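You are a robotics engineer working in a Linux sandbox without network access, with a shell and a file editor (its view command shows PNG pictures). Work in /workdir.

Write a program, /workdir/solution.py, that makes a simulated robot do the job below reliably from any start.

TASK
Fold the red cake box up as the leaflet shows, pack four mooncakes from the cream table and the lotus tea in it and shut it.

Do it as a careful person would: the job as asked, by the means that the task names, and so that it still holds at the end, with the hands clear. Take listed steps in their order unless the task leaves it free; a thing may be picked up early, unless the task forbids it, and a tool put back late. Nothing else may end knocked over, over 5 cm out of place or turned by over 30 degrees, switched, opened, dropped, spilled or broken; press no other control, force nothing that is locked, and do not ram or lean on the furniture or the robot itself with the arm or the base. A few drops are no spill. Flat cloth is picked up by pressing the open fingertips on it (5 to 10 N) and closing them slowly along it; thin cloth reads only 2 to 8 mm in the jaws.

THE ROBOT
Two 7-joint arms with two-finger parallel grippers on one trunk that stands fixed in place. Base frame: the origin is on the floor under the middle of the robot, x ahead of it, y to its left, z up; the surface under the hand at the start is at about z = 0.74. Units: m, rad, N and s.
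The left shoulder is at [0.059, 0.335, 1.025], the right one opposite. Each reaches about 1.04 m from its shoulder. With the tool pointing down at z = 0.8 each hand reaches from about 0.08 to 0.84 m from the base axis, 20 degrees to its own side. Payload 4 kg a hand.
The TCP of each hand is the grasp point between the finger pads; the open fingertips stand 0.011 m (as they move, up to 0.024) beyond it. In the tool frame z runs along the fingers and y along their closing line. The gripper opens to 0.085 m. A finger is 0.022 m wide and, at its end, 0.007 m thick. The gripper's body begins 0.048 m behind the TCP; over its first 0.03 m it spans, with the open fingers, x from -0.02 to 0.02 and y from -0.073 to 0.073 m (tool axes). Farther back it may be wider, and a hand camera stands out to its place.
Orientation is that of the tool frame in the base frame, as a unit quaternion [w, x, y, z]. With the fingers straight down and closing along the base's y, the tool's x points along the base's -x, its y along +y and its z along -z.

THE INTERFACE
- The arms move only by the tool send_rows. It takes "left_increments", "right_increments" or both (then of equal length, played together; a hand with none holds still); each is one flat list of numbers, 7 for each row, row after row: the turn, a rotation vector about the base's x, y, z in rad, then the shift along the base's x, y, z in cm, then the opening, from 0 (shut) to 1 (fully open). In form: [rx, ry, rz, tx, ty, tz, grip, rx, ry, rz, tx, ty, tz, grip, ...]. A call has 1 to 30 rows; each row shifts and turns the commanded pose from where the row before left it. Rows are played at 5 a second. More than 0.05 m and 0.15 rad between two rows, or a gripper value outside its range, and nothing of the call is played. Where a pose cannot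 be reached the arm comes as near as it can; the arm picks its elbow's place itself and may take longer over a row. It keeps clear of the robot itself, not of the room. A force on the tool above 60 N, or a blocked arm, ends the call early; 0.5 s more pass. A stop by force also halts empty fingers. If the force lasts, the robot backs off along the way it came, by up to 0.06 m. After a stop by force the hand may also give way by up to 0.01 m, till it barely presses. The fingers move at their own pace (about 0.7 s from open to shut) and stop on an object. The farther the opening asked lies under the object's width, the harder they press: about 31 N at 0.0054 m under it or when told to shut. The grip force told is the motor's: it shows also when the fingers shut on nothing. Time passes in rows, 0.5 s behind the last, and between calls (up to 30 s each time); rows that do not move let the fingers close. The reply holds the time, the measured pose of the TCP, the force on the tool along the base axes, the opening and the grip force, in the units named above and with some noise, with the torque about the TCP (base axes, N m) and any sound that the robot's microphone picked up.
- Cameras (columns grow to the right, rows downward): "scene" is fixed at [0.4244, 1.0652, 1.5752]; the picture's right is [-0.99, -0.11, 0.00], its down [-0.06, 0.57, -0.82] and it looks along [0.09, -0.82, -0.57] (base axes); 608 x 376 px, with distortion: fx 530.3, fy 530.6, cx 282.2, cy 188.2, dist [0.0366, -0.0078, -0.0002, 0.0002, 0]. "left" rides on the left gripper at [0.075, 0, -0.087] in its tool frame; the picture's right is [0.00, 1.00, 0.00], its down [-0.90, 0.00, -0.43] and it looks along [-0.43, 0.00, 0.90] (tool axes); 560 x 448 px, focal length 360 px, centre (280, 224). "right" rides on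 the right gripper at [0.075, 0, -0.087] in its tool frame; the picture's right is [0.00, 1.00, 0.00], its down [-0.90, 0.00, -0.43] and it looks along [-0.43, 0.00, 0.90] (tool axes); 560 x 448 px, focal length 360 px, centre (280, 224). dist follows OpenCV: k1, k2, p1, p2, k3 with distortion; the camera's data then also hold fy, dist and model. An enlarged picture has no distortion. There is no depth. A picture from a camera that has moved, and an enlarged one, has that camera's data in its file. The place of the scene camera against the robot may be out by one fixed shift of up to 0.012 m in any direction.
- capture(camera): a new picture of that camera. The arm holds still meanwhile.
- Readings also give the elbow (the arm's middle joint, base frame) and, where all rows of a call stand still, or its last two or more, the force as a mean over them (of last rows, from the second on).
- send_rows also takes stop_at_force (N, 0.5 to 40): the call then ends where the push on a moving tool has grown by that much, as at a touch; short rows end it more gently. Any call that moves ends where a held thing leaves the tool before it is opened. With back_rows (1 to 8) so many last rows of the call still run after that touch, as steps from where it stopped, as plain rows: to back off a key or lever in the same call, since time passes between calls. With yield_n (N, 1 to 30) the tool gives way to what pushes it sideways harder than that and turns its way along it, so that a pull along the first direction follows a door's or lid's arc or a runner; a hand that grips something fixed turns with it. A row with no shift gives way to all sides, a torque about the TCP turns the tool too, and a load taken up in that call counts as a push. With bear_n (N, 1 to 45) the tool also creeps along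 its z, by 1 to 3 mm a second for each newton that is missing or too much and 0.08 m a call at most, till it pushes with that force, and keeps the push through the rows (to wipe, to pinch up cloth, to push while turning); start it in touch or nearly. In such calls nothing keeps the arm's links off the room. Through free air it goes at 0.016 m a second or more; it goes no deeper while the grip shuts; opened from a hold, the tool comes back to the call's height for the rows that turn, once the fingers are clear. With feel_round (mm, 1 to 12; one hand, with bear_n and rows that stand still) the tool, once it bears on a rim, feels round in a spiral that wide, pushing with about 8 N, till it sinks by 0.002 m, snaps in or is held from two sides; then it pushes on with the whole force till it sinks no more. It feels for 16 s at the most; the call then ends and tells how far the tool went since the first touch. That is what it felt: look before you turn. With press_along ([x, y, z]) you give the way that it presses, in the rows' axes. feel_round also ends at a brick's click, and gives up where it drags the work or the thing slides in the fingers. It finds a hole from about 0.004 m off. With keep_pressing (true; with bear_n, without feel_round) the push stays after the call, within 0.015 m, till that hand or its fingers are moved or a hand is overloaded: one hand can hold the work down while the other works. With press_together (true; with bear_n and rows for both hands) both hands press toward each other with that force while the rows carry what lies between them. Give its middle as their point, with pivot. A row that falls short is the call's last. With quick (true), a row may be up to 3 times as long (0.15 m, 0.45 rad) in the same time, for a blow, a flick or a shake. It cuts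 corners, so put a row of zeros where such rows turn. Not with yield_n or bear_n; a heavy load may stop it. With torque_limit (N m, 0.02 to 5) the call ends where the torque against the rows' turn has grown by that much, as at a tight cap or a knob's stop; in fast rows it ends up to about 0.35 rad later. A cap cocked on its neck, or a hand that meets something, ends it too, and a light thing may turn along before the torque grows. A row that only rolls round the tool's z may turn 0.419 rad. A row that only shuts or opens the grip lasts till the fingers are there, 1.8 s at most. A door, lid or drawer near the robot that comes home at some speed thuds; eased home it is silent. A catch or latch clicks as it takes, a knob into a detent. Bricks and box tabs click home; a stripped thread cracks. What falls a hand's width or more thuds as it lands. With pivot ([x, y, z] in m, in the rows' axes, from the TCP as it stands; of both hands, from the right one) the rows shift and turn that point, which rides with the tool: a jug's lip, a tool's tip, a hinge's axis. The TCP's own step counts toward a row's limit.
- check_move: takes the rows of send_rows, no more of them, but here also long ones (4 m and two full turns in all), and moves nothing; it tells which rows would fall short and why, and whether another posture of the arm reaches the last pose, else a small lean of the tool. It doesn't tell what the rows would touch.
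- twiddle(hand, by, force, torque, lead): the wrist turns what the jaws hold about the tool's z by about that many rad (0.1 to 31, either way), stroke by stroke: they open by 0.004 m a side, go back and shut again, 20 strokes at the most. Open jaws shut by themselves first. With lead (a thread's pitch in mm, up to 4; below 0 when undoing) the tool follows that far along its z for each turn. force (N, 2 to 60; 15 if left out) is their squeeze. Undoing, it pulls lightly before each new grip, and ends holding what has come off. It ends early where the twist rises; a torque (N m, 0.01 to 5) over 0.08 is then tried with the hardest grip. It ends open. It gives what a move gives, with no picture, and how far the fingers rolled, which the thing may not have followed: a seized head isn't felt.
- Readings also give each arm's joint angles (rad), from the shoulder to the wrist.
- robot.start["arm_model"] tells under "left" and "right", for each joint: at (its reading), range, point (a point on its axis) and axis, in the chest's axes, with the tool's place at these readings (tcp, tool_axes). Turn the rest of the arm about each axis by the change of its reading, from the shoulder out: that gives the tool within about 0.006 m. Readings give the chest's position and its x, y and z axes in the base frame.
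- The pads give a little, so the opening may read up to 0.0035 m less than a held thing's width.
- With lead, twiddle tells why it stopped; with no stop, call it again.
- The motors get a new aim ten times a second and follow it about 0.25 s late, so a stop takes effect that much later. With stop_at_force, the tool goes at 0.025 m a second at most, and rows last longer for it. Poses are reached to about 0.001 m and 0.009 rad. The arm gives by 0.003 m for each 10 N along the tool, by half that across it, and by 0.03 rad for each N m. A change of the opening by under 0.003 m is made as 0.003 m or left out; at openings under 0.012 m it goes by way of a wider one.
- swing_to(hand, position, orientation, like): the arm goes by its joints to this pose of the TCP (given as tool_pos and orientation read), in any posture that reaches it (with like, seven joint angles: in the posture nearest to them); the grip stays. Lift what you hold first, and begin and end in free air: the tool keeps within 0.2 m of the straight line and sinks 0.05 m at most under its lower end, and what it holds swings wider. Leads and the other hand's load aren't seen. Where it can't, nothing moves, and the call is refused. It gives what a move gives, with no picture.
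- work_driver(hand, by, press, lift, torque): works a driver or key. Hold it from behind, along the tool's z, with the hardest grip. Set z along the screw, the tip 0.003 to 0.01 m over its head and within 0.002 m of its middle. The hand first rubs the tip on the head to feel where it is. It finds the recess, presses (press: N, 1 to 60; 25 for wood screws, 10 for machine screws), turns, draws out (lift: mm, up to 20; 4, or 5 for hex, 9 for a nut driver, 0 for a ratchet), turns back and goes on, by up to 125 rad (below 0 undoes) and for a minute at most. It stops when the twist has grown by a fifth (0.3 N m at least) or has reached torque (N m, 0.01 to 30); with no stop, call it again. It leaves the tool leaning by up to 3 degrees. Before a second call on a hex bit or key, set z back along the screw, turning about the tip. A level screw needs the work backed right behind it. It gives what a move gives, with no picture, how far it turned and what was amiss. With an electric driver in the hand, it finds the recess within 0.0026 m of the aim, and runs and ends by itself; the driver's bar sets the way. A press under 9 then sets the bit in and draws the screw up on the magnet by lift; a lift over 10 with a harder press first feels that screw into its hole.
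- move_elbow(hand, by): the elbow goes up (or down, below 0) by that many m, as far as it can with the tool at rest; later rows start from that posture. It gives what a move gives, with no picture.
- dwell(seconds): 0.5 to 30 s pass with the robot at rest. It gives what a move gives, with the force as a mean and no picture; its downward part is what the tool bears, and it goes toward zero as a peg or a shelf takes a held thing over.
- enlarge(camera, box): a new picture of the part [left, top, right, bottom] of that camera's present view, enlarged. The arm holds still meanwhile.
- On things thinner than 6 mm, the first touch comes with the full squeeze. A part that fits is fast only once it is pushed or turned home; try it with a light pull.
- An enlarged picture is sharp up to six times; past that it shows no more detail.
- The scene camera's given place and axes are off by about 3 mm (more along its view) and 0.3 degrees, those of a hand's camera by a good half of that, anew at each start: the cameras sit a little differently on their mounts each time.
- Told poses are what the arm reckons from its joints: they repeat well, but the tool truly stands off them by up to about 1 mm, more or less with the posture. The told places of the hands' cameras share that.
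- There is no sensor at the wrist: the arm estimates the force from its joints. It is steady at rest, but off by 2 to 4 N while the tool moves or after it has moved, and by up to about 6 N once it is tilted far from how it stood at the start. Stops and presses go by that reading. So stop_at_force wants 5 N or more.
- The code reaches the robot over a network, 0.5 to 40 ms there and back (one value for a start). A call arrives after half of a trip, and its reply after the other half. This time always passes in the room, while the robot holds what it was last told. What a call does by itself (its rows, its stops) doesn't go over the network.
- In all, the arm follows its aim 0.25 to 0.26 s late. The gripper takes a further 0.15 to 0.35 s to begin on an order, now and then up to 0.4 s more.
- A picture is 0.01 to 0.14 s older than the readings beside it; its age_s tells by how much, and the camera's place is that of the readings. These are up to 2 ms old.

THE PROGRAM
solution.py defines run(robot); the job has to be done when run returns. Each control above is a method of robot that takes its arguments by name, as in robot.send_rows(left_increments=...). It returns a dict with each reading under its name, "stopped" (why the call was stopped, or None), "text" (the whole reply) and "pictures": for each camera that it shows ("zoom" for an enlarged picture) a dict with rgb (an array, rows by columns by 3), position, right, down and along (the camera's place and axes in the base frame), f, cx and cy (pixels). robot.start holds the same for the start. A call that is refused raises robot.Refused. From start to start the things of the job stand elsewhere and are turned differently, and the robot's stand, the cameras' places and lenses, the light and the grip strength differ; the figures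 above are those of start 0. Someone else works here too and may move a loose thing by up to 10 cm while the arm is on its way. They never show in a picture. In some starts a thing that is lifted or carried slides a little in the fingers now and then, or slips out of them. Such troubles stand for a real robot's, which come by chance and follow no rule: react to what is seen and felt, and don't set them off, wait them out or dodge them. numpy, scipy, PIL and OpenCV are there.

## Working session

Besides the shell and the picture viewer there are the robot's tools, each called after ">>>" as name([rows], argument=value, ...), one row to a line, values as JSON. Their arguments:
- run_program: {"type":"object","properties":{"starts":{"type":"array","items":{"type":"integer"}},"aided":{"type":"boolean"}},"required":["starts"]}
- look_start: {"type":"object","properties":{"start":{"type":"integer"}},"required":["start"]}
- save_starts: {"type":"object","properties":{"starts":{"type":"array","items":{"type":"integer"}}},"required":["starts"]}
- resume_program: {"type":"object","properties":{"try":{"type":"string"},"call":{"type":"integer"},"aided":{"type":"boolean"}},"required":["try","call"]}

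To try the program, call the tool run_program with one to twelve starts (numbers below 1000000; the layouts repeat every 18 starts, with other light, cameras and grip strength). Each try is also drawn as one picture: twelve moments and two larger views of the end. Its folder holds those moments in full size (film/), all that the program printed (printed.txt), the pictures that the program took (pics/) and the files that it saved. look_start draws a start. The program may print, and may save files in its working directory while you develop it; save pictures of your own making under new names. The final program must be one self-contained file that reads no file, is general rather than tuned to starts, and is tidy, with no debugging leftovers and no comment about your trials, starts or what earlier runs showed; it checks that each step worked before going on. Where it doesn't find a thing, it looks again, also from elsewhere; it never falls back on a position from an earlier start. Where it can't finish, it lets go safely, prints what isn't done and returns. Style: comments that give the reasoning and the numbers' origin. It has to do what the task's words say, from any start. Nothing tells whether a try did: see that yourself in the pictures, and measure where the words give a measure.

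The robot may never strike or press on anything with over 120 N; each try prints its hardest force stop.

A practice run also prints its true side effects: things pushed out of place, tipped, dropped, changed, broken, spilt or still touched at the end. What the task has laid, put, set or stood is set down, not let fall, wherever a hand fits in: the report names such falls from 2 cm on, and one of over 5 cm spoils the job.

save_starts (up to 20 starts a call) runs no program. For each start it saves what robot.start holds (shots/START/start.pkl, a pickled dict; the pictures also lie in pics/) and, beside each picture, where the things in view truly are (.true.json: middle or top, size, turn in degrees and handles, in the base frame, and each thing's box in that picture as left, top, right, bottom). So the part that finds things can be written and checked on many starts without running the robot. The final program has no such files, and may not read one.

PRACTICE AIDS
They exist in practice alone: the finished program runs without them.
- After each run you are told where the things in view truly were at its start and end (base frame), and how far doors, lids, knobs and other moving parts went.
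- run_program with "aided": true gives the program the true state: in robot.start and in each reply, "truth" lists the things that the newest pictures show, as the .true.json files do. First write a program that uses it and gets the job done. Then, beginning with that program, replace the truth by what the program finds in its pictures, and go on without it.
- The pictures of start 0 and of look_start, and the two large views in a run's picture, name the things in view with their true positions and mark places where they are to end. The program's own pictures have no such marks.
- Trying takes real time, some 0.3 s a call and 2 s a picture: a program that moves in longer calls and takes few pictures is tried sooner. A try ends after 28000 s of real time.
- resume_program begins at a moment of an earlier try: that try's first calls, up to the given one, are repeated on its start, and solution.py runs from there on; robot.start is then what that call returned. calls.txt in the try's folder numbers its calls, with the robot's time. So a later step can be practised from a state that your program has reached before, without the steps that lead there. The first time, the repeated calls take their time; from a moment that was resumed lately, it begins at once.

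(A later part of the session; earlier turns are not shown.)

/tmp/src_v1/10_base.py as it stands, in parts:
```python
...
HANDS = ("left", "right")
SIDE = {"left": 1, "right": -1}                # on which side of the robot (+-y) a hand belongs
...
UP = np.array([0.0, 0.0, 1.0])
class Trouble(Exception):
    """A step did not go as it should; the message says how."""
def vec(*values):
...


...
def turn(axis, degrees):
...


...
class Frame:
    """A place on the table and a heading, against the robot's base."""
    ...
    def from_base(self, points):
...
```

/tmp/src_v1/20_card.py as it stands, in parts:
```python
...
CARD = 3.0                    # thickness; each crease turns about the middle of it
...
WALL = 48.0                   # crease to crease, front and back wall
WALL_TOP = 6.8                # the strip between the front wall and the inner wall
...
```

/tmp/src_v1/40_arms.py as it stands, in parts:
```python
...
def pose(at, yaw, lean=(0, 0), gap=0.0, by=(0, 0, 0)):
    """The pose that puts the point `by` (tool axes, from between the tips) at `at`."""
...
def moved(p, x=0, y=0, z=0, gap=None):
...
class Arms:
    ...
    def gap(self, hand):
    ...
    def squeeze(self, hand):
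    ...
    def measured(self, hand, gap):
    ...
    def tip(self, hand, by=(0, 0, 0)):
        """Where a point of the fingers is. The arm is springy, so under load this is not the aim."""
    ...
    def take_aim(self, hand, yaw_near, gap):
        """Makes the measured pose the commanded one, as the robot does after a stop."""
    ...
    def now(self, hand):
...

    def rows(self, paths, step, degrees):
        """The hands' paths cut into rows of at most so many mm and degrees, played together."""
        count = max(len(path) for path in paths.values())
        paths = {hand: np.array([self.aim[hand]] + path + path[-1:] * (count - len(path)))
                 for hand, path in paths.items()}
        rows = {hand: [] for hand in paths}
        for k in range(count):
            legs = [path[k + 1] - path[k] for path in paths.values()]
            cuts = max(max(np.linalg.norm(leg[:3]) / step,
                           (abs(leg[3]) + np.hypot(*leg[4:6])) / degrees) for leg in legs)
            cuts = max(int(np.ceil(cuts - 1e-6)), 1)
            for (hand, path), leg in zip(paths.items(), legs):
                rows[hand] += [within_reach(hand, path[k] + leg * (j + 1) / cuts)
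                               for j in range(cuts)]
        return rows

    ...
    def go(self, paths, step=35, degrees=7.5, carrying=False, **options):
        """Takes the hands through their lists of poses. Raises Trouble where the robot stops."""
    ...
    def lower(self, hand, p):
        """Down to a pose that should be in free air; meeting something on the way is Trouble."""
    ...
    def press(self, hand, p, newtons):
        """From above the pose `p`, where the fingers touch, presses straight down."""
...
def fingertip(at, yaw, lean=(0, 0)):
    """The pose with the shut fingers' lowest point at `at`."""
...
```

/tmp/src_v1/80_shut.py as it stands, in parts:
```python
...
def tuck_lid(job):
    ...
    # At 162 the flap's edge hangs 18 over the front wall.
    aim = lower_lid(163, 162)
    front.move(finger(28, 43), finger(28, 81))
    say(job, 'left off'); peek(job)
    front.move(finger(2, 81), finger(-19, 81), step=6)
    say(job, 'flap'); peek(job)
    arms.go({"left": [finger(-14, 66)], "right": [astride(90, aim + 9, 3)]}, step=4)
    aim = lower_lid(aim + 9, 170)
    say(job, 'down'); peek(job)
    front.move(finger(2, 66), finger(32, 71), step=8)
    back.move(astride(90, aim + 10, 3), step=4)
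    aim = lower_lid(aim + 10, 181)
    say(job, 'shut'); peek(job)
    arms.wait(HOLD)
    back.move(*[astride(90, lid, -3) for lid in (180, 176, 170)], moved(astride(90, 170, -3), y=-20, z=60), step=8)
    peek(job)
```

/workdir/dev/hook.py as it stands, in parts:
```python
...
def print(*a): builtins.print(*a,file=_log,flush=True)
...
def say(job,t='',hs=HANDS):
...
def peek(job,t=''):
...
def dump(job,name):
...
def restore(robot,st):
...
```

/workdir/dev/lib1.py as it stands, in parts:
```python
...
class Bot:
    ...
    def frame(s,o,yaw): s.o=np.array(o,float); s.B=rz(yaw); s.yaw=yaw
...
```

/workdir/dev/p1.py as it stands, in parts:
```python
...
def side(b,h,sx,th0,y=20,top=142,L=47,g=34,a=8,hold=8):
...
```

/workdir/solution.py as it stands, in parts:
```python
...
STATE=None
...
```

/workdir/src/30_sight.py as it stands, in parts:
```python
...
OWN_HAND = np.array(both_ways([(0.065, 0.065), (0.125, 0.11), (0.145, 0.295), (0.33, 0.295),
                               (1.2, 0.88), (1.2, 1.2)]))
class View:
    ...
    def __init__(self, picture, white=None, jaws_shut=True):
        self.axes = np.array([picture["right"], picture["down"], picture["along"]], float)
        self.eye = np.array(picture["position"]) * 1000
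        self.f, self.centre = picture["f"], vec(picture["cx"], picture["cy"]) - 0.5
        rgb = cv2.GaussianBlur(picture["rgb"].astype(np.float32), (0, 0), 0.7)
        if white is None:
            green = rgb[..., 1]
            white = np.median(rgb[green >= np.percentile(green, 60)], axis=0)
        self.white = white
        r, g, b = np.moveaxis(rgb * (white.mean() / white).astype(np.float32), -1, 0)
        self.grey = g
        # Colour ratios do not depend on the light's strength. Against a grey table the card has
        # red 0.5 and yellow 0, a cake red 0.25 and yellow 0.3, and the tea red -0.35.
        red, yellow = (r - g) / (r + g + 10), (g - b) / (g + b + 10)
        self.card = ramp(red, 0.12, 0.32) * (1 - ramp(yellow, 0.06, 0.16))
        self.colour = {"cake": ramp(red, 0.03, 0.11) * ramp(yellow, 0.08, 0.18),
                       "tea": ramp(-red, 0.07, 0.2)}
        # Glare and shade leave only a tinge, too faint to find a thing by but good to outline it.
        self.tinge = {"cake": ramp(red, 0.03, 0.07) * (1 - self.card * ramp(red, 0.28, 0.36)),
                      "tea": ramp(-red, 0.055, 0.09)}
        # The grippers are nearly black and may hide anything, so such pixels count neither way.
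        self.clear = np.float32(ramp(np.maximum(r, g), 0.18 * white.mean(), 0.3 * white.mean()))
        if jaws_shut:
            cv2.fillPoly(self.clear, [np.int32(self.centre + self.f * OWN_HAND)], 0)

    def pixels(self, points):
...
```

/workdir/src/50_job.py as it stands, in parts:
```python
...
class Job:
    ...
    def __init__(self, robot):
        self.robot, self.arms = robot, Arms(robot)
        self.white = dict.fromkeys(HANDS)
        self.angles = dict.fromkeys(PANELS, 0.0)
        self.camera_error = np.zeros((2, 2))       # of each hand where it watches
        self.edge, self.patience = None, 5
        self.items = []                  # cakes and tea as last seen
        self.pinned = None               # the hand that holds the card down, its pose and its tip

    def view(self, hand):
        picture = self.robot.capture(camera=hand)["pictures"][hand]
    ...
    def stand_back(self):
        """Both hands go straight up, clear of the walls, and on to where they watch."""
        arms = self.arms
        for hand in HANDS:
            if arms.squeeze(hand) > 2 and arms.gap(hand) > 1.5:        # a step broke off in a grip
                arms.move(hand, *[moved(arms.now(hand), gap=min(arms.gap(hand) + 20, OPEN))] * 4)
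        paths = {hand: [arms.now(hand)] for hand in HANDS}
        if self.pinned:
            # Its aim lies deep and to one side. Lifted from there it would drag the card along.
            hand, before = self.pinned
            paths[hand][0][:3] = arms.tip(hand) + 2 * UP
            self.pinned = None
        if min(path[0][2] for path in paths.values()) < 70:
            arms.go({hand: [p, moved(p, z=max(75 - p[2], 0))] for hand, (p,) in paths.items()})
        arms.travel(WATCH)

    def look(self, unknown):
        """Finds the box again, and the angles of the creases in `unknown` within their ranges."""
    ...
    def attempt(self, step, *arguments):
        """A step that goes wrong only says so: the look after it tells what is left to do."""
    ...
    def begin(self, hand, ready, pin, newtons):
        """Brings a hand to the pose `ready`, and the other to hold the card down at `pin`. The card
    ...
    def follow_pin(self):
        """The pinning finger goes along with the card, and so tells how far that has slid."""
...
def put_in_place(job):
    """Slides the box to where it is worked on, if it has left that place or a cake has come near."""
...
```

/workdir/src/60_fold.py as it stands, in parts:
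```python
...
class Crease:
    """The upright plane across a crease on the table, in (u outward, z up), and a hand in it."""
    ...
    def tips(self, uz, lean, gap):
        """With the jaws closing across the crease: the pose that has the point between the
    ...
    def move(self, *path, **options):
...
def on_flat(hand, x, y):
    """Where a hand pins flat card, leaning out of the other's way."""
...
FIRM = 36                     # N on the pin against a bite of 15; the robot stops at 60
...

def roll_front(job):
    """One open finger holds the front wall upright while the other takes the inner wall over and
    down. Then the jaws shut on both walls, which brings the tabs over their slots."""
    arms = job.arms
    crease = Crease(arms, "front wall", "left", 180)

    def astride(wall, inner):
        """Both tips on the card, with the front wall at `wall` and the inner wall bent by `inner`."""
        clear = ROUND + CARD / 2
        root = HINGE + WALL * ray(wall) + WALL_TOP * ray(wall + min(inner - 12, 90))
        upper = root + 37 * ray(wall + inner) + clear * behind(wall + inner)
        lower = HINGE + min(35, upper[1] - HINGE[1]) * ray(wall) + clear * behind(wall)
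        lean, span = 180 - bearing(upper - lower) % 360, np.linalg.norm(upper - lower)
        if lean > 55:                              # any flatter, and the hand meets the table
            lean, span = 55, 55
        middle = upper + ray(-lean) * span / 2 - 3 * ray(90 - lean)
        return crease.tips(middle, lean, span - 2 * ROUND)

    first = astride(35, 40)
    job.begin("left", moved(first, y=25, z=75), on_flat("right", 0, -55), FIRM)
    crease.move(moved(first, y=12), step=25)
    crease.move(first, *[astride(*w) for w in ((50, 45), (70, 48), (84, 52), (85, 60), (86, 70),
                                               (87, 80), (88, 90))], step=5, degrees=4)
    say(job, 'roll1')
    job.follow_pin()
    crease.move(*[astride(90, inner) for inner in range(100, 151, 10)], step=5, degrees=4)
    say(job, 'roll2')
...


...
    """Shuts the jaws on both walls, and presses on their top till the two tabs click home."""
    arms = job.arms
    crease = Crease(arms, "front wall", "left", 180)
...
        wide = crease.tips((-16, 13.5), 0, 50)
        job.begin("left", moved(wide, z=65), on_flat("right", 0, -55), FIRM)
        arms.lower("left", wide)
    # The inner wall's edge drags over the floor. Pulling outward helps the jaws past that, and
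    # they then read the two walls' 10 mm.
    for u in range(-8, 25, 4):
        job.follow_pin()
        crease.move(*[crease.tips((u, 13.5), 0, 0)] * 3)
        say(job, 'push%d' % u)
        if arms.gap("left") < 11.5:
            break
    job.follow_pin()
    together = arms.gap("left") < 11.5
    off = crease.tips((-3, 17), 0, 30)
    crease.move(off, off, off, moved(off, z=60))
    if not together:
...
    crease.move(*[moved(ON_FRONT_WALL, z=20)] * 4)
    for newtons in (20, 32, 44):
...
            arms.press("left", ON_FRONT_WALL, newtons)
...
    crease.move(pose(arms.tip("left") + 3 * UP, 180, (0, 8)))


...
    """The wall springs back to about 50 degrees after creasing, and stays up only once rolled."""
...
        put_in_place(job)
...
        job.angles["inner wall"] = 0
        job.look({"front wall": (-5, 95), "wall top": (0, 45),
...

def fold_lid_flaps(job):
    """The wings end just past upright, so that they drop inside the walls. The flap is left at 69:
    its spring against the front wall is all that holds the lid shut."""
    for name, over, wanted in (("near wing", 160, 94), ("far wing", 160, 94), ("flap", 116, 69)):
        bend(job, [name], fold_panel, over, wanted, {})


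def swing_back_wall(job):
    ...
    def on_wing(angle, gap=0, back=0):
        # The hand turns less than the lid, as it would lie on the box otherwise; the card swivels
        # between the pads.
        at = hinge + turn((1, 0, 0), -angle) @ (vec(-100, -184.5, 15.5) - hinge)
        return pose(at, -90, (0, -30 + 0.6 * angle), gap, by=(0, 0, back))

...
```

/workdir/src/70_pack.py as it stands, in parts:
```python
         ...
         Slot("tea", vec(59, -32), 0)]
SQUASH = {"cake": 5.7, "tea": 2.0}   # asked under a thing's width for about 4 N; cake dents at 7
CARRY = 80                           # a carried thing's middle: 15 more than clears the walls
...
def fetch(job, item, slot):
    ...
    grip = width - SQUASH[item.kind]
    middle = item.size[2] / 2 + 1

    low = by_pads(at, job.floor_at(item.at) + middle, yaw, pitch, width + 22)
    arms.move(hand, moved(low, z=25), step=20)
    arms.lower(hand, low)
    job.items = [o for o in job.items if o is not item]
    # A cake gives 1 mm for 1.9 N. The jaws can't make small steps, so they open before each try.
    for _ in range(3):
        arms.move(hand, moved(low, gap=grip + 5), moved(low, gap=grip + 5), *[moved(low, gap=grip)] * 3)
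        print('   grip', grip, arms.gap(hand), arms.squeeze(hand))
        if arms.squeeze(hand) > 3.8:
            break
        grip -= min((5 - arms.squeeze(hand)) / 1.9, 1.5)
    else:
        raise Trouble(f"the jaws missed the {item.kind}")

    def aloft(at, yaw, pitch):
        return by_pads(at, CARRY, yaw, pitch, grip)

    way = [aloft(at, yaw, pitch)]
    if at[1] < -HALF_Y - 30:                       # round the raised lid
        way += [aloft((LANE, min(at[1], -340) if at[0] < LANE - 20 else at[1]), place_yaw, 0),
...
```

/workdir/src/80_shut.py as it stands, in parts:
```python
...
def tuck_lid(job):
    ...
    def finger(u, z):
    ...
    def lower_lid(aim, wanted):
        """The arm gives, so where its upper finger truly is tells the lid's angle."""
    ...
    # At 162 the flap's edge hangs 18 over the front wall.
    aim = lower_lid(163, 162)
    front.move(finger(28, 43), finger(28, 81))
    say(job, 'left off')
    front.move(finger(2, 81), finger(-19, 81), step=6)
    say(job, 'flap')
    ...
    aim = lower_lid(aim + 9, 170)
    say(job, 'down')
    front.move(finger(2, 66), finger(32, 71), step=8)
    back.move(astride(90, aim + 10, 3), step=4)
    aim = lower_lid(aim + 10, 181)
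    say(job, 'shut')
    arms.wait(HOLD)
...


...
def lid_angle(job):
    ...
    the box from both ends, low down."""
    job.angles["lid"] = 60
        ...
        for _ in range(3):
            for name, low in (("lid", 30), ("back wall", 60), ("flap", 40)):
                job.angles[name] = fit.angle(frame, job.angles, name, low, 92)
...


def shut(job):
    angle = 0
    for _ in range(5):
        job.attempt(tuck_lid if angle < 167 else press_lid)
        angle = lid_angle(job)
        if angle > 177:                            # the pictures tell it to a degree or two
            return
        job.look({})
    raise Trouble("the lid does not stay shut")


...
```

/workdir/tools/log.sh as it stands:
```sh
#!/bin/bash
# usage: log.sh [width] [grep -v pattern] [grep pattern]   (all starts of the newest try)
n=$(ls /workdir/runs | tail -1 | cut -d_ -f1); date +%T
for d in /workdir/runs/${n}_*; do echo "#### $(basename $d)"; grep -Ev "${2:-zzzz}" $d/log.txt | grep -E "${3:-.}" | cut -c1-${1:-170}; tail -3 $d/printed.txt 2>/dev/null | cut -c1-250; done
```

View /tmp/m.png

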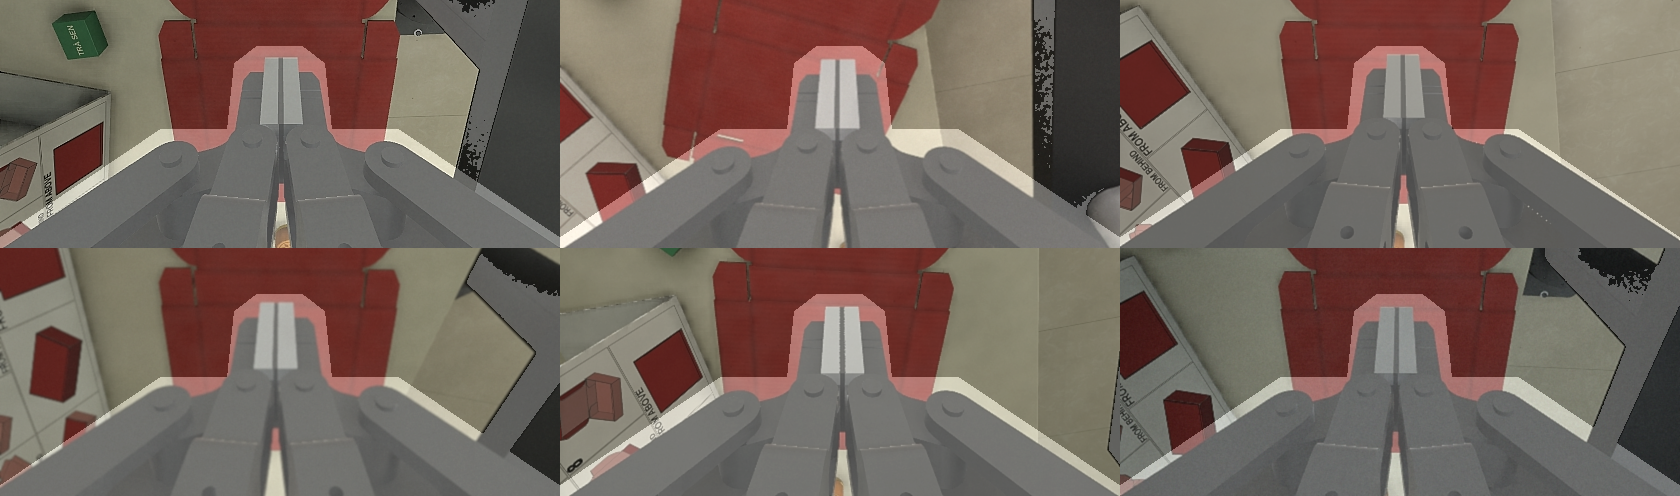

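```bash
cd /workdir; python3 - <<'EOF'
def sub(f,a,b,n=1):
    s=open(f).read(); assert s.count(a)>=1,(f,a); open(f,'w').write(s.replace(a,b,n))
f='src/30_sight.py'
sub(f,'''            cv2.fillPoly(self.clear, [np.int32(self.centre + self.f * OWN_HAND)], 0)
''','''            for image in (self.clear, self.card):
                cv2.fillPoly(image, [np.int32(self.centre + self.f * OWN_HAND)], 0)
''')
f='src/50_job.py'
sub(f,'''        paths = {hand: [arms.now(hand)] for hand in HANDS}
        if self.pinned:
            # Its aim lies deep and to one side. Lifted from there it would drag the card along.
            hand, before = self.pinned
            paths[hand][0][:3] = arms.tip(hand) + 2 * UP
            self.pinned = None
''','''        self.pinned = None
        paths = {hand: [arms.eased(hand)] for hand in HANDS}
''')
f='src/40_arms.py'
sub(f,'''    def rows(self, paths''','''    def eased(self, hand):
        """The pose just above where the hand truly is. A pressing hand aims deep and to one side,
        and lifted from there it would drag the card along."""
        p = self.now(hand)
        return np.r_[self.frame.from_base(self.measured(hand, p[6])[0]) + 2 * UP, p[3:]]

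    def rows(self, paths''')
f='src/60_fold.py'
s=open(f).read()
s=s.replace('''    crease = Crease(arms, "front wall", "left", 180)

    def astride''','''    crease = Crease(arms, "front wall", "left", 180, PINCH)

    def astride''').replace('''def roll_front(job):''','''PINCH = (45, 0)               # off the middle, so that the other hand finds room on the wall


def roll_front(job):''')
a=s.index('def lock_front'); b=s.index('def fold_lid_flaps')
s=s[:a]+'''def lock_front(job):
    """The left hand pinches both walls together, and the right presses on their top till the two
    tabs click home. Let go before that, the inner wall may spring out again."""
    arms = job.arms
    crease = Crease(arms, "front wall", "left", 180, PINCH)

    def jaws(gap, u=-WALL_TOP / 2):
        return [crease.tips((u, 13.5), 0, gap)] * 3

    if not job.pinned:
        job.begin("left", moved(jaws(50, -16)[0], z=65), on_flat("right", 0, -55), FIRM)
        arms.lower("left", jaws(50, -16)[0])
    # The inner wall's edge drags over the floor. Pulling outward helps the jaws past that, and
    # they then read the two walls' 10 mm.
    for u in range(-8, 25, 4):
        job.follow_pin()
        crease.move(*jaws(0, u))
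        say(job, 'push%d' % u)
        if arms.gap("left") < 11.5:
            break
    else:
        raise Trouble("the inner wall did not come up to the front wall")
    crease.move(*jaws(0))
    job.pinned = None
    arms.move("right", arms.eased("right"), moved(arms.eased("right"), z=20),
              pose((-70, -30, 85), -270, (-30, -20)))
    top = fingertip((-70, arms.tip("left")[1], WALL + CARD + 2), -270, (-30, -5))
    arms.move("right", moved(top, z=30))
    for newtons in (22, 33, 44):
        arms.press("right", top, newtons)
        say(job, 'seat%d' % newtons)
        if arms.clicks < 2:
            # The pinch's friction may be holding the inner wall up.
            crease.move(*jaws(13), *jaws(0))
            say(job, 'slack')
        if arms.clicks >= 2:
            break
    arms.go({"left": jaws(30) + [moved(jaws(30)[0], z=60)],
             "right": [arms.now("right")] * 3 + [arms.eased("right")]})
    arms.move("right", pose((-70, -60, 110), -270, (-20, -15)))


def fold_front(job):
    """Creased, the wall springs back to about 50 degrees. It stays up only once it is rolled."""
    job.arms.clicks = 0
    for _ in range(6):
        put_in_place(job)
        wall = job.angles["front wall"]
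        job.attempt(crease_front if wall < 30 else roll_front if wall < 80 else lock_front)
        job.angles.update({"wall top": 33, "inner wall": 35})
        job.look({"front wall": (-5, 95), "near side": (70, 95), "far side": (70, 95)})
        if job.angles["front wall"] < 30:
            job.angles.update({"wall top": 0, "inner wall": 0})
            job.look({"front wall": (-5, 27)})
        elif job.angles["front wall"] >= 80:
            job.angles.update({"front wall": 90, "wall top": 90, "inner wall": 90})
            if job.arms.clicks >= 2:
                return
    raise Trouble("the inner wall's tabs did not click home")


'''+s[b:]
s=s.replace('''        # The hand turns less than the lid, as it would lie on the box otherwise; the card swivels
        # between the pads.
        at = hinge + turn((1, 0, 0), -angle) @ (vec(-100, -184.5, 15.5) - hinge)
        return pose(at, -90, (0, -30 + 0.6 * angle), gap, by=(0, 0, back))''','''        # The hand turns a little less than the back wall, as it would lie on the box otherwise.
        # The lid lags by as much, which is within what its crease springs back from.
        at = hinge + turn((1, 0, 0), -angle) @ (vec(-100, -184.5, 19) - hinge)
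        return pose(at, -90, (0, -38 + 0.8 * angle), gap, by=(0, 0, back))''')
open(f,'w').write(s)
EOF
STOP=front python3 tools/build.py dev/full.py 057_start1 ears; for s in 0 7 13; do sed -n '/== front/,$p' runs/057_start$s/log.txt | grep -Ev "bite|first|over |ear |grip|carried|down  |  lid|under|left off|flap  " | cut -c1-150; done | cut -c1-170
```

```text
resume at call 99
== front #128 t=230 real 409
look #146 t=270 p22 [499.1  -4.4   1.3] err[-0.9 -1.4  0.3] (wt 80) (iw 100) fs=88/89 fbe=91/? ns=88/89 nbe=94/?
== bears #146 t=270 real 479
look #167 t=312 p24 [500.2  -3.1   1.3] err[-0.8 -0.1  0.3] (wt 80) (iw 100) nw=95/94
look #186 t=352 p26 [501.   -3.9   1. ] err[-1.   0.1  0. ] (wt 80) (iw 100) fw=93/93
look #207 t=390 p28 [500.6  -4.    1. ] err[-1.4 -1.   0. ] (wt 80) (iw 100) f=-7/1
look #227 t=426 p30 [502.   -3.5   1. ] err[-1.  -1.5  0. ] (wt 80) (iw 100) f=67/66
== flaps #227 t=426 real 737
  top     #234 l [59.5 11.1  6. ] F[-0.9  0.6 26.2] g0.0/21 r [-101.5  -79.3  101.8] F[-3.1 -6.4  2.8] g2.7/26
look #240 t=458 p32 [502.   -3.    1.3] err[-1.  -1.   0.3] (wt 79) (iw 100) bw=36/? (nw 90)
== back #240 t=458 real 796
   item 130 cake [ -28.6 -448.5] 26 (52, 52, 27) 0.95 yaw -196 pitch 0 err[-0.8 -1. ]
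   item 80 cake [ -29.  -447.7] 50 (52, 52, 27) 1.04 yaw -197 pitch 0 err[-1.3 -0.2]
look #255 t=482 p36 [502.2  -2.5   1.3] err[-0.8 -0.5  0.3] (wt 79) (iw 100) bw=36/? (nw 90)
   items c[ 99. 362.]err[-2.9 -1.6] c[-37. 237.]err[-2.5 13.9] c[-59. -32.]err[-3.1  0.4] c[ 161. -313.]err[-1.6  0.3] t[ 201. -171.]err[-1.   1.7] 0
   item 130 cake [ 162.9 -313.8] -8 (52, 52, 27) 0.94 yaw -179 pitch 0 err[-0.  -0.7]
   item 80 cake [ 163.  -313.7] 42 (52, 52, 27) 0.94 yaw -179 pitch 0 err[ 0.  -0.5]
   !! #263 t=492.4 ['stopped in row 5 (right hand): the held thing left the tool; the commanded pose is now the measured one']
   !! #264 t=493.9 ['stopped in row 1 (right hand): the held thing left the tool; the commanded pose is now the measured one']
   !! #266 t=497.7 ['stopped in row 5 (right hand): the held thing left the tool; the commanded pose is now the measured one']
look #273 t=511 p40 [502.2  -2.    1.3] err[-0.8  0.   0.3] (wt 79) (iw 100) bw=36/? (nw 90)
   items c[ 99. 361.]err[-2.9 -1.6] c[-37. 237.]err[-2.5 13.9] c[-2. -4.]err[-1.5 -0.5] c[-59. -33.]err[-2.8 -0.2] t[ 201. -172.]err[-1.   1.1] 2
   item 130 cake [-36.  220.4] 15 (52, 52, 27) 0.96 yaw 165 pitch 0 err[-1.6 -2.4]
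   item 80 cake [-35.8 220.5] 47 (52, 52, 27) 0.96 yaw 162 pitch 0 err[-1.4 -2.3]
look #287 t=531 p44 [501.7  -2.2   1.3] err[-1.3 -0.2  0.3] (wt 79) (iw 100) bw=36/? (nw 90)
   items c[ 99. 362.]err[-2.9 -1.6] c[-2. -4.]err[-2.   0.1] c[-59. -32.]err[-3.4  0.6] c[-55.  41.]err[-1.2  1.8] t[ 202. -172.]err[-0.9  1. ] 2
   item 130 cake [102.  361.5] 30 (52, 52, 27) 0.92 yaw 182 pitch 0 err[-0.2 -1.6]
   item 80 cake [101.2 362. ] -4 (52, 52, 27) 0.92 yaw 182 pitch 0 err[-1.  -1.1]
look #301 t=551 p48 [501.5  -2.7   1.4] err[-1.5 -0.7  0.4] (wt 79) (iw 100) bw=36/? (nw 90)
   items c[-59. -31.]err[-3.6  0.4] c[-1. -3.]err[-1.8  0.3] c[52. 42.]err[-1.6  0.5] c[-55.  42.]err[-1.6  1.4] t[ 202. -172.]err[-0.8  1.4] 0
   item 130 tea [ 201.2 -173.8] 95 (50, 40, 28) 1.01 yaw -176 pitch 6 err[-1.1 -0.5] 0
   item 80 tea [ 201.1 -173.5] 96 (50, 40, 28) 1.02 yaw -176 pitch 6 err[-1.2 -0.2] 1
look #315 t=571 p52 [501.5  -2.5   1.4] err[-1.5 -0.5  0.4] (wt 79) (iw 100) bw=36/? (nw 90)
   items c[-59. -33.]err[-3.7 -0.6] c[-1. -3.]err[-1.5  0. ] c[52. 42.]err[-1.1  0.7] c[-55.  41.]err[-1.3  1.6] t[ 60. -32.]err[ 0.5 -1.2] 0
== packed #315 t=571 real 971
   !! #324 t=593.4 ['stopped in row 2 (right hand): the held thing left the tool; the commanded pose is now the measured one']
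  shut    #325 l [  0.3 115.1  69.1] F[ 0.2 -3.   0.1] g0.0/25 r [  0.6 -49.1  44.4] F[ 1.2 -0.7  4.4] g70.5/1
look #331 t=606 p54 [502.   -0.5   2.1] err[-1.  -3.5  1.1] (wt 79) (iw 100) bw=89/? l=91/91 (f 89) (nw 90)
slant #334 t=609 p56 [502.   -0.5   2.1] err[-1.  -3.5  1.1] (wt 79) (iw 100) bw=92/90 l=87/91 f=38/89 (nw 90)
== shut #334 t=609 real 1057
== front #138 t=246 real 433
look #155 t=285 p22 [614.4 141.6  -0.9] err[1.4 0.6 0.1] (wt 82) (iw 96) fs=90/89 fbe=86/? ns=88/89 nbe=91/?
== bears #155 t=285 real 504
look #176 t=328 p24 [617.5 140.8  -0.9] err[ 0.5  0.8 -0.9] (wt 83) (iw 96) nw=96/92
look #195 t=370 p26 [619.7 138.7  -1.9] err[1.7 0.7 0.1] (wt 83) (iw 96) fw=94/92
look #218 t=409 p28 [620.2 139.9  -1.9] err[ 1.2 -0.1  0.1] (wt 83) (iw 96) f=69/68
== flaps #218 t=409 real 710
  top     #224 l [61.5  9.6  5.7] F[-2.3  1.8 24.2] g0.0/20 r [-101.4  -80.8  100.3] F[-5.7 -6.4  1.7] g3.2/23
look #230 t=440 p30 [621.7 140.2  -1.8] err[ 1.7  0.2 -0.8] (wt 83) (iw 96) bw=36/? (nw 90)
== back #230 t=440 real 765
   item 130 cake [ 183.9 -442.4] 16 (52, 52, 27) 0.89 yaw -176 pitch 3 err[ 2.  -1.7]
   item 80 cake [ 183.  -442.5] 2 (52, 52, 27) 0.97 yaw -176 pitch 3 err[ 1.1 -1.7]
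look #244 t=464 p34 [621.  140.2  -1.7] err[ 1.   0.2 -0.7] (wt 83) (iw 96) bw=36/? (nw 90)
   items c[-55. 283.]err[-2.   1.4] c[   6. -414.]err[0.6 0.6] c[ 89. 260.]err[-1.3 -0. ] c[-60. -31.]err[-1.8  0.3] t[ 190. -288.]err[-1.8  0.3] 0
   item 130 cake [   5.4 -415.9] 48 (52, 52, 27) 1.01 yaw -172 pitch 0 err[ 0.2 -1.7]
   item 80 cake [   5.6 -416.4] 45 (52, 52, 27) 0.53 yaw -172 pitch 0 err[ 0.4 -2.2]
look #259 t=489 p38 [621.2 140.7  -1.6] err[ 1.2  0.7 -0.6] (wt 83) (iw 96) bw=36/? (nw 90)
   items c[-55. 282.]err[-2.   1.4] c[ 89. 259.]err[-1.3 -0. ] c[-60. -31.]err[-1.1  0.4] c[-1. -6.]err[0.2 1.3] t[ 189. -289.]err[-2.2  0.3] 1
   item 130 cake [ 91.4 259. ] -8 (52, 52, 27) 0.94 yaw 187 pitch 0 err[0.7 0. ]
   item 80 cake [ 90.9 259.2] 47 (52, 52, 27) 1.02 yaw 187 pitch 0 err[0.2 0.2]
look #274 t=510 p42 [621.7 139.7  -1.6] err[ 1.7 -0.3 -0.6] (wt 83) (iw 96) bw=36/? (nw 90)
   items c[-54. 281.]err[-0.6 -0.9] c[-61. -29.]err[-1.8  1.4] c[-2. -5.]err[-0.   1.8] c[-53.  40.]err[-0.3  2.6] t[ 189. -289.]err[-1.8  0.1] 1
   item 130 cake [-52.6 281.8] 50 (52, 52, 27) 1.01 yaw 191 pitch 0 err[ 0.9 -0.2]
   item 80 cake [-53.2 281.1] 32 (52, 52, 27) 0.57 yaw 191 pitch 0 err[ 0.3 -0.9]
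look #289 t=530 p46 [621.7 140.2  -1.8] err[ 1.7  0.2 -0.8] (wt 83) (iw 96) bw=36/? (nw 90)
   items c[-1. -6.]err[0.3 1.5] c[-61. -30.]err[-2.2  1.4] c[55. 38.]err[0.2 1.9] c[-53.  39.]err[-0.4  2.7] t[ 189. -288.]err[-2.1  0.1] 0
   item 130 tea [ 191.7 -290.1] 165 (50, 40, 28) 0.97 yaw -193 pitch 8 err[ 0.5 -1.6] 0
   item 80 tea [ 193.  -290.3] 165 (50, 40, 28) 0.97 yaw -193 pitch 8 err[ 1.7 -1.8] 0
look #303 t=554 p50 [621.7 140.2  -1.6] err[ 1.7  0.2 -0.6] (wt 83) (iw 96) bw=36/? (nw 90)
   items c[-60. -31.]err[-1.   0.3] c[-0. -5.]err[1.1 1.7] c[56. 39.]err[0.5 2.1] c[-53.  39.]err[0.  2.8] t[ 59. -33.]err[ 3.  -0.1] -1
== packed #303 t=554 real 935
   !! #312 t=575.1 ['stopped in row 2 (right hand): the held thing left the tool; the commanded pose is now the measured one']
  shut    #313 l [ -0.3 115.4  69.2] F[-3.2  0.3  0.9] g0.0/23 r [ -0.1 -49.2  44.6] F[-1.2 -0.3  2.8] g69.9/1
look #319 t=588 p52 [622.7 140.9  -1.5] err[ 1.7 -4.1 -0.5] (wt 83) (iw 96) bw=94/? l=92/92 (f 89) (nw 90)
slant #322 t=591 p54 [622.7 140.9  -1.5] err[ 1.7 -4.1 -0.5] (wt 83) (iw 96) bw=92/90 l=89/92 f=56/89 (fbe 90) (nw 90)
== shut #322 t=591 real 1021
== front #154 t=291 real 512
   off [('right', array([-1.1,  1.8,  1.6]))]
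look #172 t=332 p24 [525.7  69.7  -3.8] err[ 0.7  1.7 -0.8] (wt 80) (iw 99) fs=90/89 fbe=96/? ns=89/89 nbe=96/?
== bears #172 t=332 real 576
look #193 t=374 p26 [526.4  70.3  -3.4] err[-0.6  2.3 -0.4] (wt 80) (iw 99) nw=96/94
   off [('left', array([-2.6, -0.1, -0.7]))]
look #213 t=416 p28 [527.9  69.7  -4. ] err[-0.1  2.7 -0. ] (wt 80) (iw 99) fw=92/93
look #234 t=454 p30 [528.5  69.7  -4. ] err[-0.5  0.7 -0. ] (wt 80) (iw 99) f=72/68
== flaps #234 t=454 real 798
  top     #241 l [60.5 10.7  5.6] F[-3.5  2.6 26.9] g0.0/12 r [-101.5  -78.8  101. ] F[-4.1 -5.6 -1. ] g2.7/16
look #247 t=485 p32 [528.   69.7  -3.7] err[-1.   0.7  0.3] (wt 80) (iw 99) bw=36/? (f 65) (nw 90)
== back #247 t=485 real 859
   item 130 cake [ 111.7 -373.5] 4 (52, 52, 27) 0.93 yaw -174 pitch 0 err[-0.5  0.8]
   item 80 cake [ 111.8 -373.7] 26 (52, 52, 27) 0.93 yaw -174 pitch 0 err[-0.4  0.6]
look #262 t=509 p36 [528.5  69.9  -3.8] err[-0.5  0.9  0.2] (wt 80) (iw 99) bw=36/? (f 65) (nw 90)
   items c[-137.  376.]err[0.2 1.2] c[129. 293.]err[0.7 2.5] c[ 315. -256.]err[2.4 2.1] c[-59. -29.]err[0.4 1.3] t[ 225. -204.]err[-1.3  3.1] 0
   item 130 cake [ 312.5 -257.9] 46 (52, 52, 27) 0.95 yaw -167 pitch 12 err[0.  0.8]
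   item 80 cake [ 313.2 -258.6] 32 (52, 52, 27) 0.92 yaw -167 pitch 12 err[0.7 0. ]
look #276 t=530 p40 [528.5  69.7  -3.8] err[-0.5  0.7  0.2] (wt 80) (iw 99) bw=36/? (f 65) (nw 90)
   items c[-137.  376.]err[0.2 1.2] c[129. 293.]err[0.7 2.5] c[-59. -27.]err[0.5 2.3] c[-0. -2.]err[-0.   2.4] t[ 225. -205.]err[-1.7  2.2] 0
   item 130 cake [127.9 292.4] 43 (52, 52, 27) 0.89 yaw 186 pitch 0 err[-0.4  1.9]
   item 80 cake [144.7 249.8] -1 (52, 52, 27) 0.86 yaw 185 pitch 0 err[-1.5  9.2]
   item 80 cake [156.6 217.7] 34 (52, 52, 27) 0.86 yaw 181 pitch 0 err[0.3 3.4]
   item 80 cake [155.8 216.1] -3 (52, 52, 27) 0.88 yaw 179 pitch 0 err[-0.6  1.9]
look #296 t=557 p46 [529.5  69.7  -4.2] err[ 0.5  0.7 -0.2] (wt 80) (iw 99) bw=36/? (f 65) (nw 90)
   items c[-140.  375.]err[0.2 1.2] c[-60. -27.]err[0.7 2.6] c[-2. -2.]err[-0.3  3. ] c[-54.  41.]err[0.4 2.9] t[ 226. -203.]err[-1.3  2.8] 2
   item 130 cake [-141.4  375.7] 1 (52, 52, 27) 0.89 yaw 203 pitch 0 err[-1.3  1.7]
   item 80 cake [-141.5  375.5] -1 (52, 52, 27) 0.89 yaw 203 pitch 0 err[-1.4  1.4]
look #311 t=580 p50 [529.   69.7  -4.2] err[-0.   0.7 -0.2] (wt 80) (iw 99) bw=36/? (f 65) (nw 90)
   items c[-59. -27.]err[0.7 2.8] c[-0. -2.]err[0.5 3.2] c[-53.  42.]err[0.8 3.1] c[53. 43.]err[-0.9  3.2] t[ 227. -203.]err[-0.9  2.7] 0
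   item 130 tea [ 227.8 -206.4] 123 (50, 40, 28) 0.99 yaw -142 pitch 11 err[ 0.1 -0.7] -1
   item 80 tea [ 227.8 -206.5] 124 (50, 40, 28) 1.02 yaw -143 pitch 12 err[ 0.1 -0.8] 0
look #326 t=603 p54 [528.7  69.7  -4. ] err[-0.3  0.7 -0. ] (wt 80) (iw 99) bw=36/? (f 65) (nw 90)
   items c[-60. -28.]err[0.3 1.8] c[ 0. -2.]err[0.6 2.8] c[-53.  41.]err[0.9 2.7] c[54. 42.]err[-0.2  2.2] t[ 62. -32.]err[2.1 0.7] -1
== packed #326 t=603 real 1048
  shut    #336 l [ -0.3 115.5  69.2] F[-2.8 -1.7 -0.5] g0.0/17 r [  0.2 -50.6  47.4] F[-1.  -2.   9.2] g77.5/5
   !! #338 t=631.9 ['stopped in row 3 (right hand): the held thing left the tool; the commanded pose is now the measured one']
look #343 t=638 p56 [529.   73.7  -4. ] err[-1.  -0.3 -0. ] (wt 80) (iw 99) bw=42/? l=63/46 (nw 90)
look #346 t=640 p58 [529.   73.7  -4. ] err[-1.  -0.3 -0. ] (wt 80) (iw 99) (l 46) (nw 90)
   !! #354 t=659.1 ['stopped in row 4 (right hand): the held thing left the tool; the commanded pose is now the measured one']
  shut    #356 l [ -0.2 115.7  69.4] F[ 0.4 -0.9 -1.6] g0.0/17 r [ -0.1 -48.3  44.1] F[-0.2 -1.1  4.7] g70.5/1
look #362 t=674 p60 [529.2  77.7  -3.3] err[-0.8 -0.3  0.7] (wt 80) (iw 99) bw=94/? l=91/92 (f 88) (nw 90)
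slant #365 t=676 p62 [529.2  77.7  -3.3] err[-0.8 -0.3  0.7] (wt 80) (iw 99) bw=92/90 l=87/92 f=38/88 (fbe 90) (nw 90) (nbe 90)
== shut #365 t=676 real 1203
```

```bash
cd /workdir; sed -n '/look #255/,/look #273/p' runs/057_start0/log.txt | cut -c1-170; grep -hE "^   grip" runs/057_start{0,7,13}/log.txt | cut -c1-60 | paste - - - ; sed -n '/== packed/,/look #343/p' runs/057_start13/log.txt | cut -c1-170;  sed -n '/look #186/,/look #207/p' runs/057_start0/log.txt | cut -c1-170
```

```text
look #255 t=482 p36 [502.2  -2.5   1.3] err[-0.8 -0.5  0.3] (wt 79) (iw 100) bw=36/? (nw 90)
   items c[ 99. 362.]err[-2.9 -1.6] c[-37. 237.]err[-2.5 13.9] c[-59. -32.]err[-3.1  0.4] c[ 161. -313.]err[-1.6  0.3] t[ 201. -171.]err[-1.   1.7] 0
   item 130 cake [ 162.9 -313.8] -8 (52, 52, 27) 0.94 yaw -179 pitch 0 err[-0.  -0.7]
   item 80 cake [ 163.  -313.7] 42 (52, 52, 27) 0.94 yaw -179 pitch 0 err[ 0.  -0.5]
   !! #263 t=492.4 ['stopped in row 5 (right hand): the held thing left the tool; the commanded pose is now the measured one']
   !! #264 t=493.9 ['stopped in row 1 (right hand): the held thing left the tool; the commanded pose is now the measured one']
   grip 46.3 56.4 0.0
   !! #266 t=497.7 ['stopped in row 5 (right hand): the held thing left the tool; the commanded pose is now the measured one']
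   grip 44.8 45.900000000000006 11.3
  carried #268 r [ 0.1 -3.7 70.4] F[ 0.   0.7 -0.2] g46.8/5
  down    #269 r [ 0.1 -4.2  8.6] F[0.3 0.1 2.5] g46.8/5
look #273 t=511 p40 [502.2  -2.    1.3] err[-0.8  0.   0.3] (wt 79) (iw 100) bw=36/? (nw 90)
   grip 46.3 47.1 4.7	   grip 46.3 56.4 0.0	   grip 44.8 45.900000000000006 11.3
   grip 46.3 47.7 4.1	   grip 46.3 47.7 4.5	   grip 48.0 50.1 17.8
   grip 46.3 47.6 4.2	   grip 46.3 47.6 4.8	   grip 46.3 47.6 3.2
   grip 45.35263157894737 47.1 4.6	   grip 46.3 47.6 3.8	   grip 45.66842105263158 47.6 4.1
   grip 38.0 40.0 18.3	   grip 46.3 48.0 3.0	   grip 45.24736842105263 47.5 4.6
   grip 46.3 49.3 6.5	   grip 46.3 47.5 1.9	   grip 44.8 47.300000000000004 3.2
   grip 43.85263157894737 46.699999999999996 5.9	   grip 46.3 47.5 1.6	   grip 44.8 46.699999999999996 5.0
   grip 48.0 50.0 3.4	   grip 47.1578947368421 50.0 4.7	
== packed #326 t=603 real 1048
  under   #329 l [-0.3 89.5 41.3] F[-1.9  1.8  0. ] g0.0/17 r [  -0.9 -130.1  100.5] F[ 1.  -1.5 -0.4] g70.7/0
  over    #330 l [-0.  91.3 41.3] F[-0.2  3.3 -1.1] g0.0/18 r [ -0.4 -53.5  55. ] F[-0.9 -3.3  3.6] g72.0/1
   lid 162 163 -2.2019905206788364
  left off #331 l [ -0.1 111.9  79.7] F[-2.3  0.5 -1.2] g0.0/17 r [ -0.4 -53.5  54.6] F[-0.8 -2.9  2.1] g71.5/0
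  flap    #332 l [-0.4 67.4 79.7] F[-0.7  5.5  0.2] g0.0/17 r [ -0.5 -54.6  55.6] F[-1.6 -4.8  3.5] g72.7/2
   lid 170 172 -0.8135616506273671
  down    #333 l [-0.2 71.1 63.8] F[-0.7  2.6 -0.4] g0.0/17 r [ -0.4 -52.7  52.1] F[-1.6 -3.7  5. ] g74.0/4
   lid 181 182 2.5853888744981224
   lid 181 184.58538887449814 0.16087976491606026
  shut    #336 l [ -0.3 115.5  69.2] F[-2.8 -1.7 -0.5] g0.0/17 r [  0.2 -50.6  47.4] F[-1.  -2.   9.2] g77.5/5
   !! #338 t=631.9 ['stopped in row 3 (right hand): the held thing left the tool; the commanded pose is now the measured one']
look #343 t=638 p56 [529.   73.7  -4. ] err[-1.  -0.3 -0. ] (wt 80) (iw 99) bw=42/? l=63/46 (nw 90)
look #186 t=352 p26 [501.   -3.9   1. ] err[-1.   0.1  0. ] (wt 80) (iw 100) fw=93/93
   bite [30.3 -2.3] [41.3 -0.4] [15.1  2.2] [   1.  -195.1    6.8] [-1.   0.  34.9]
  first   #196 r [  -0.2 -333.3   16.7] F[ 0.4  1.6 -1.3] g0.0/25
   bite [28.4 -2.8] [39.4 -0.2] [14.5  3.3] [   1.  -193.3    6.8] [-1.   0.  34.8]
   over 116 aim 120 is 119.5 [-12.4  24.9] [-1.1 -0.8  1.3] [501.1  -5.5   1. ]
look #207 t=390 p28 [500.6  -4.    1. ] err[-1.4 -1.   0. ] (wt 80) (iw 100) f=-7/1
```

>>> resume_program(try="057_start1", call=99, aided=true)

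```text
start 1: the program ran to its end; ended at 277 s after 47 calls; force stops 0; side effects: none; picture: runs/058_start1/film.png
truly, at the start (base frame, m): red cake box middle [0.528, 0.014, 0.741], turned 149.0 degrees; mooncake middle [0.499, 0.341, 0.753], turned -63.0 degrees; red cake box inside top [0.528, 0.013, 0.743], turned 149.0 degrees; mooncake middle [0.562, -0.398, 0.753], turned -17.0 degrees; mooncake middle [0.403, 0.312, 0.753], turned -74.0 degrees; mooncake middle [0.728, -0.348, 0.753], turned 50.0 degrees; lotus tea middle [0.668, -0.224, 0.754], turned 149.0 degrees; red cake box left lid wing middle [0.52, -0.236, 0.741], turned to 0.0 degrees (shut 90.0, open 0.0); red cake box lid middle [0.418, -0.171, 0.741], turned to 0.0 degrees (shut 90.0, open 0.0); red cake box right front ear middle [0.474, 0.178, 0.741], turned to -0.0 degrees (shut 90.0, open 0.0); red cake box left back ear middle [0.584, -0.147, 0.741], turned to 0.0 degrees (shut 90.0, open 0.0); red cake box lid flap middle [0.366, -0.258, 0.741], turned to 0.0 degrees (shut 90.0, open 0.0); red cake box wall top middle [0.599, 0.133, 0.741], turned to -0.0 degrees (shut 90.0, open 0.0); red cake box inner wall middle [0.613, 0.156, 0.741], turned to -0.0 degrees (shut 90.0, open 0.0); red cake box front wall middle [0.585, 0.11, 0.741], turned to -0.0 degrees (shut 90.0, open 0.0); red cake box back wall middle [0.472, -0.081, 0.741], turned to -0.0 degrees (shut 90.0, open 0.0)
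truly, at the end (base frame, m): red cake box middle [0.51, 0.079, 0.742], turned 177.0 degrees; mooncake middle [0.499, 0.341, 0.753], turned -63.0 degrees; red cake box inside top [0.51, 0.077, 0.743], turned 177.0 degrees; mooncake middle [0.562, -0.398, 0.753], turned -17.0 degrees; mooncake middle [0.403, 0.312, 0.753], turned -74.0 degrees; mooncake middle [0.728, -0.348, 0.753], turned 50.0 degrees; lotus tea middle [0.668, -0.224, 0.754], turned 149.0 degrees; red cake box wall top middle [0.514, 0.162, 0.79], turned to 85.5 degrees (shut 90.0, open 0.0); red cake box inner wall middle [0.514, 0.158, 0.766], turned to 93.6 degrees (shut 90.0, open 0.0); red cake box front wall middle [0.514, 0.165, 0.766], turned to 89.4 degrees (shut 90.0, open 0.0); red cake box lid middle [0.5, -0.137, 0.741], turned to 0.0 degrees (shut 90.0, open 0.0); red cake box lid flap middle [0.496, -0.238, 0.742], turned to 0.0 degrees (shut 90.0, open 0.0); red cake box right side middle [0.403, 0.084, 0.766], turned to 89.0 degrees (shut 90.0, open 0.0); red cake box left side middle [0.617, 0.074, 0.766], turned to 89.0 degrees (shut 90.0, open 0.0); red cake box right lid wing middle [0.38, -0.135, 0.742], turned to 0.0 degrees (shut 90.0, open 0.0); red cake box left lid wing middle [0.621, -0.146, 0.742], turned to 0.1 degrees (shut 90.0, open 0.0)
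truly, parts that move: red cake box left lid wing turns from 90 (shut) to 0 (open) degrees: 0 at the start, 0 to 0.1 on the way, 0.1 at the end; red cake box lid turns from 90 (shut) to 0 (open) degrees: 0 at the start, 0 to 0 on the way, 0 at the end; red cake box right front ear turns from 90 (shut) to 0 (open) degrees: -0 at the start, -18.5 to 151.7 on the way, 89.6 at the end; red cake box left back ear turns from 90 (shut) to 0 (open) degrees: 0 at the start, -18.4 to 0.1 on the way, -5.6 at the end; red cake box lid flap turns from 90 (shut) to 0 (open) degrees: 0 at the start, 0 to 0 on the way, 0 at the end; red cake box wall top turns from 90 (shut) to 0 (open) degrees: -0 at the start, -0.3 to 97.1 on the way, 85.5 at the end; red cake box inner wall turns from 90 (shut) to 0 (open) degrees: -0 at the start, -0.3 to 109.4 on the way, 93.6 at the end; red cake box front wall turns from 90 (shut) to 0 (open) degrees: -0 at the start, -0 to 93.7 on the way, 89.4 at the end
```

```bash
cd /workdir; tools/log.sh 150 'bite|first|up  '; grep -E "^ *(26[1-9]) " runs/057_start0/calls.txt | cut -c1-200
```

```text
03:51:18
#### 058_start1
  bent    #114 l [ 0.8 55.2 58.3] F[-4.2  4.7 15.8] g0.0/28 r [  0.9 -42.3   7.2] F[-0.8 -1.1 35.3] g0.0/28
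look #120 t=230 p2 [508.6  76.8  -2.3] err[-1.4  1.8 -0.3] fw=51/52 (iw 10) fs=80/83 ns=82/83
  roll1   #128 l [44.6 69.3 43.1] F[-2.7  5.4  9.4] g46.3/2 r [  0.9 -45.1   7.3] F[-1.9 -0.8 36.2] g0.0/28
  roll2   #129 l [45.7 73.8 15.7] F[-1.7 -3.4  6.4] g27.6/2 r [  0.7 -45.1   7.3] F[-1.8 -0.9 36.2] g0.0/28
  push-8  #130 l [46.  78.4 13.5] F[-2.6 -0.3  9.2] g16.4/37 r [  0.8 -45.1   7.3] F[-1.9 -0.9 36.2] g0.0/28
  push-4  #131 l [45.8 81.5 13.4] F[-1.8 -1.6  9.3] g9.1/38 r [  0.9 -45.1   7.3] F[-1.8 -0.7 36.2] g0.0/28
  seat22  #137 l [46.2 84.3 12.7] F[-1.1  1.3  6.6] g9.1/38 r [-69.7  85.1  53.4] F[-1.7 -2.1 20.8] g0.0/30
   !! #138 t=267.4 ['heard: click, click']
  slack   #138 l [44.4 84.8  8. ] F[-0.5  2.5  1.3] g9.1/38 r [-69.6  85.3  52. ] F[-1.2 -3.4 18.3] g0.0/31
look #144 t=274 p4 [508.8  81.3  -2.3] err[-1.2  2.3  0.7] fw=92/89 (wt 86) (iw 94) fs=86/89 (ffe 90) ns=88/89
== front #144 t=274 real 530
   off [('left', array([-0.9,  1.3, -2.6]))]
261 488.5 s send_rows
262 490.0 s send_rows
263 492.4 s send_rows
264 493.9 s send_rows
265 495.2 s send_rows
266 497.7 s send_rows
267 498.9 s send_rows
268 505.9 s send_rows
269 507.4 s send_rows
```

```bash
cd /workdir; python3 - <<'EOF'
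def sub(f,a,b,n=1):
    s=open(f).read(); assert s.count(a)>=1,(f,a); open(f,'w').write(s.replace(a,b,n))
f='src/70_pack.py'
sub(f,'''SQUASH = {"cake": 5.7, "tea": 2.0}   # asked under a thing's width for about 4 N; cake dents at 7''','''SQUASH = {"cake": 5.2, "tea": 2.0}   # asked under a thing's width for 3 to 5 N; cake dents at 7''')
sub(f,'''    for _ in range(3):
        arms.move(hand, moved(low, gap=grip + 5), moved(low, gap=grip + 5), *[moved(low, gap=grip)] * 3)
        print('   grip', grip, arms.gap(hand), arms.squeeze(hand))
        if arms.squeeze(hand) > 3.8:
            break
        grip -= min((5 - arms.squeeze(hand)) / 1.9, 1.5)
''','''    for _ in range(5):
        arms.move(hand, *[moved(low, gap=grip + 5)] * 4, *[moved(low, gap=grip)] * 5)
        print('   grip %.1f %.1f %.1f' % (grip, arms.gap(hand), arms.squeeze(hand)))
        if arms.squeeze(hand) > 2.8:
            break
        if arms.gap(hand) < grip + 2.5:
            grip -= min((4.2 - arms.squeeze(hand)) / 1.9, 1.5)
''')
f='src/80_shut.py'
sub(f,'''    say(job, 'down')
    front.move(finger(2, 66), finger(32, 71), step=8)
    back.move(astride(90, aim + 10, 3), step=4)
    aim = lower_lid(aim + 10, 181)
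''','''    say(job, 'down'); peek(job)
    # The finger gives way only as the lid comes down, or the flap would spring out over the wall.
    arms.go({"left": [finger(-12, 61)], "right": [astride(90, aim + 4, 3)]}, step=3)
    say(job, 'down2'); peek(job)
    arms.go({"left": [finger(-2, 62)], "right": [astride(90, aim + 7, 3)]}, step=3)
    say(job, 'down3'); peek(job)
    front.move(finger(32, 71), step=10)
    back.move(astride(90, aim + 10, 3), step=4)
    aim = lower_lid(aim + 10, 181)
''')
sub(f,'(("lid", 30), ("back wall", 60), ("flap", 40))','(("lid", 30), ("back wall", 60))')
EOF
cat > dev/m2.py <<'EOF'
def run(robot):
    job=restore(robot,{**STATE,'n':150}); a=job.arms; a.frame=Frame(509.1,79.7,-2.3); job.angles.update({'front wall':50,'wall top':33,'inner wall':35})
    for h in HANDS: a.take_aim(h,270*SIDE[h],0)
    fold_front(job); dump(job,'front')
EOF
python3 tools/build.py dev/m2.py 057_start1 ears
```

```text
resume at call 99
```

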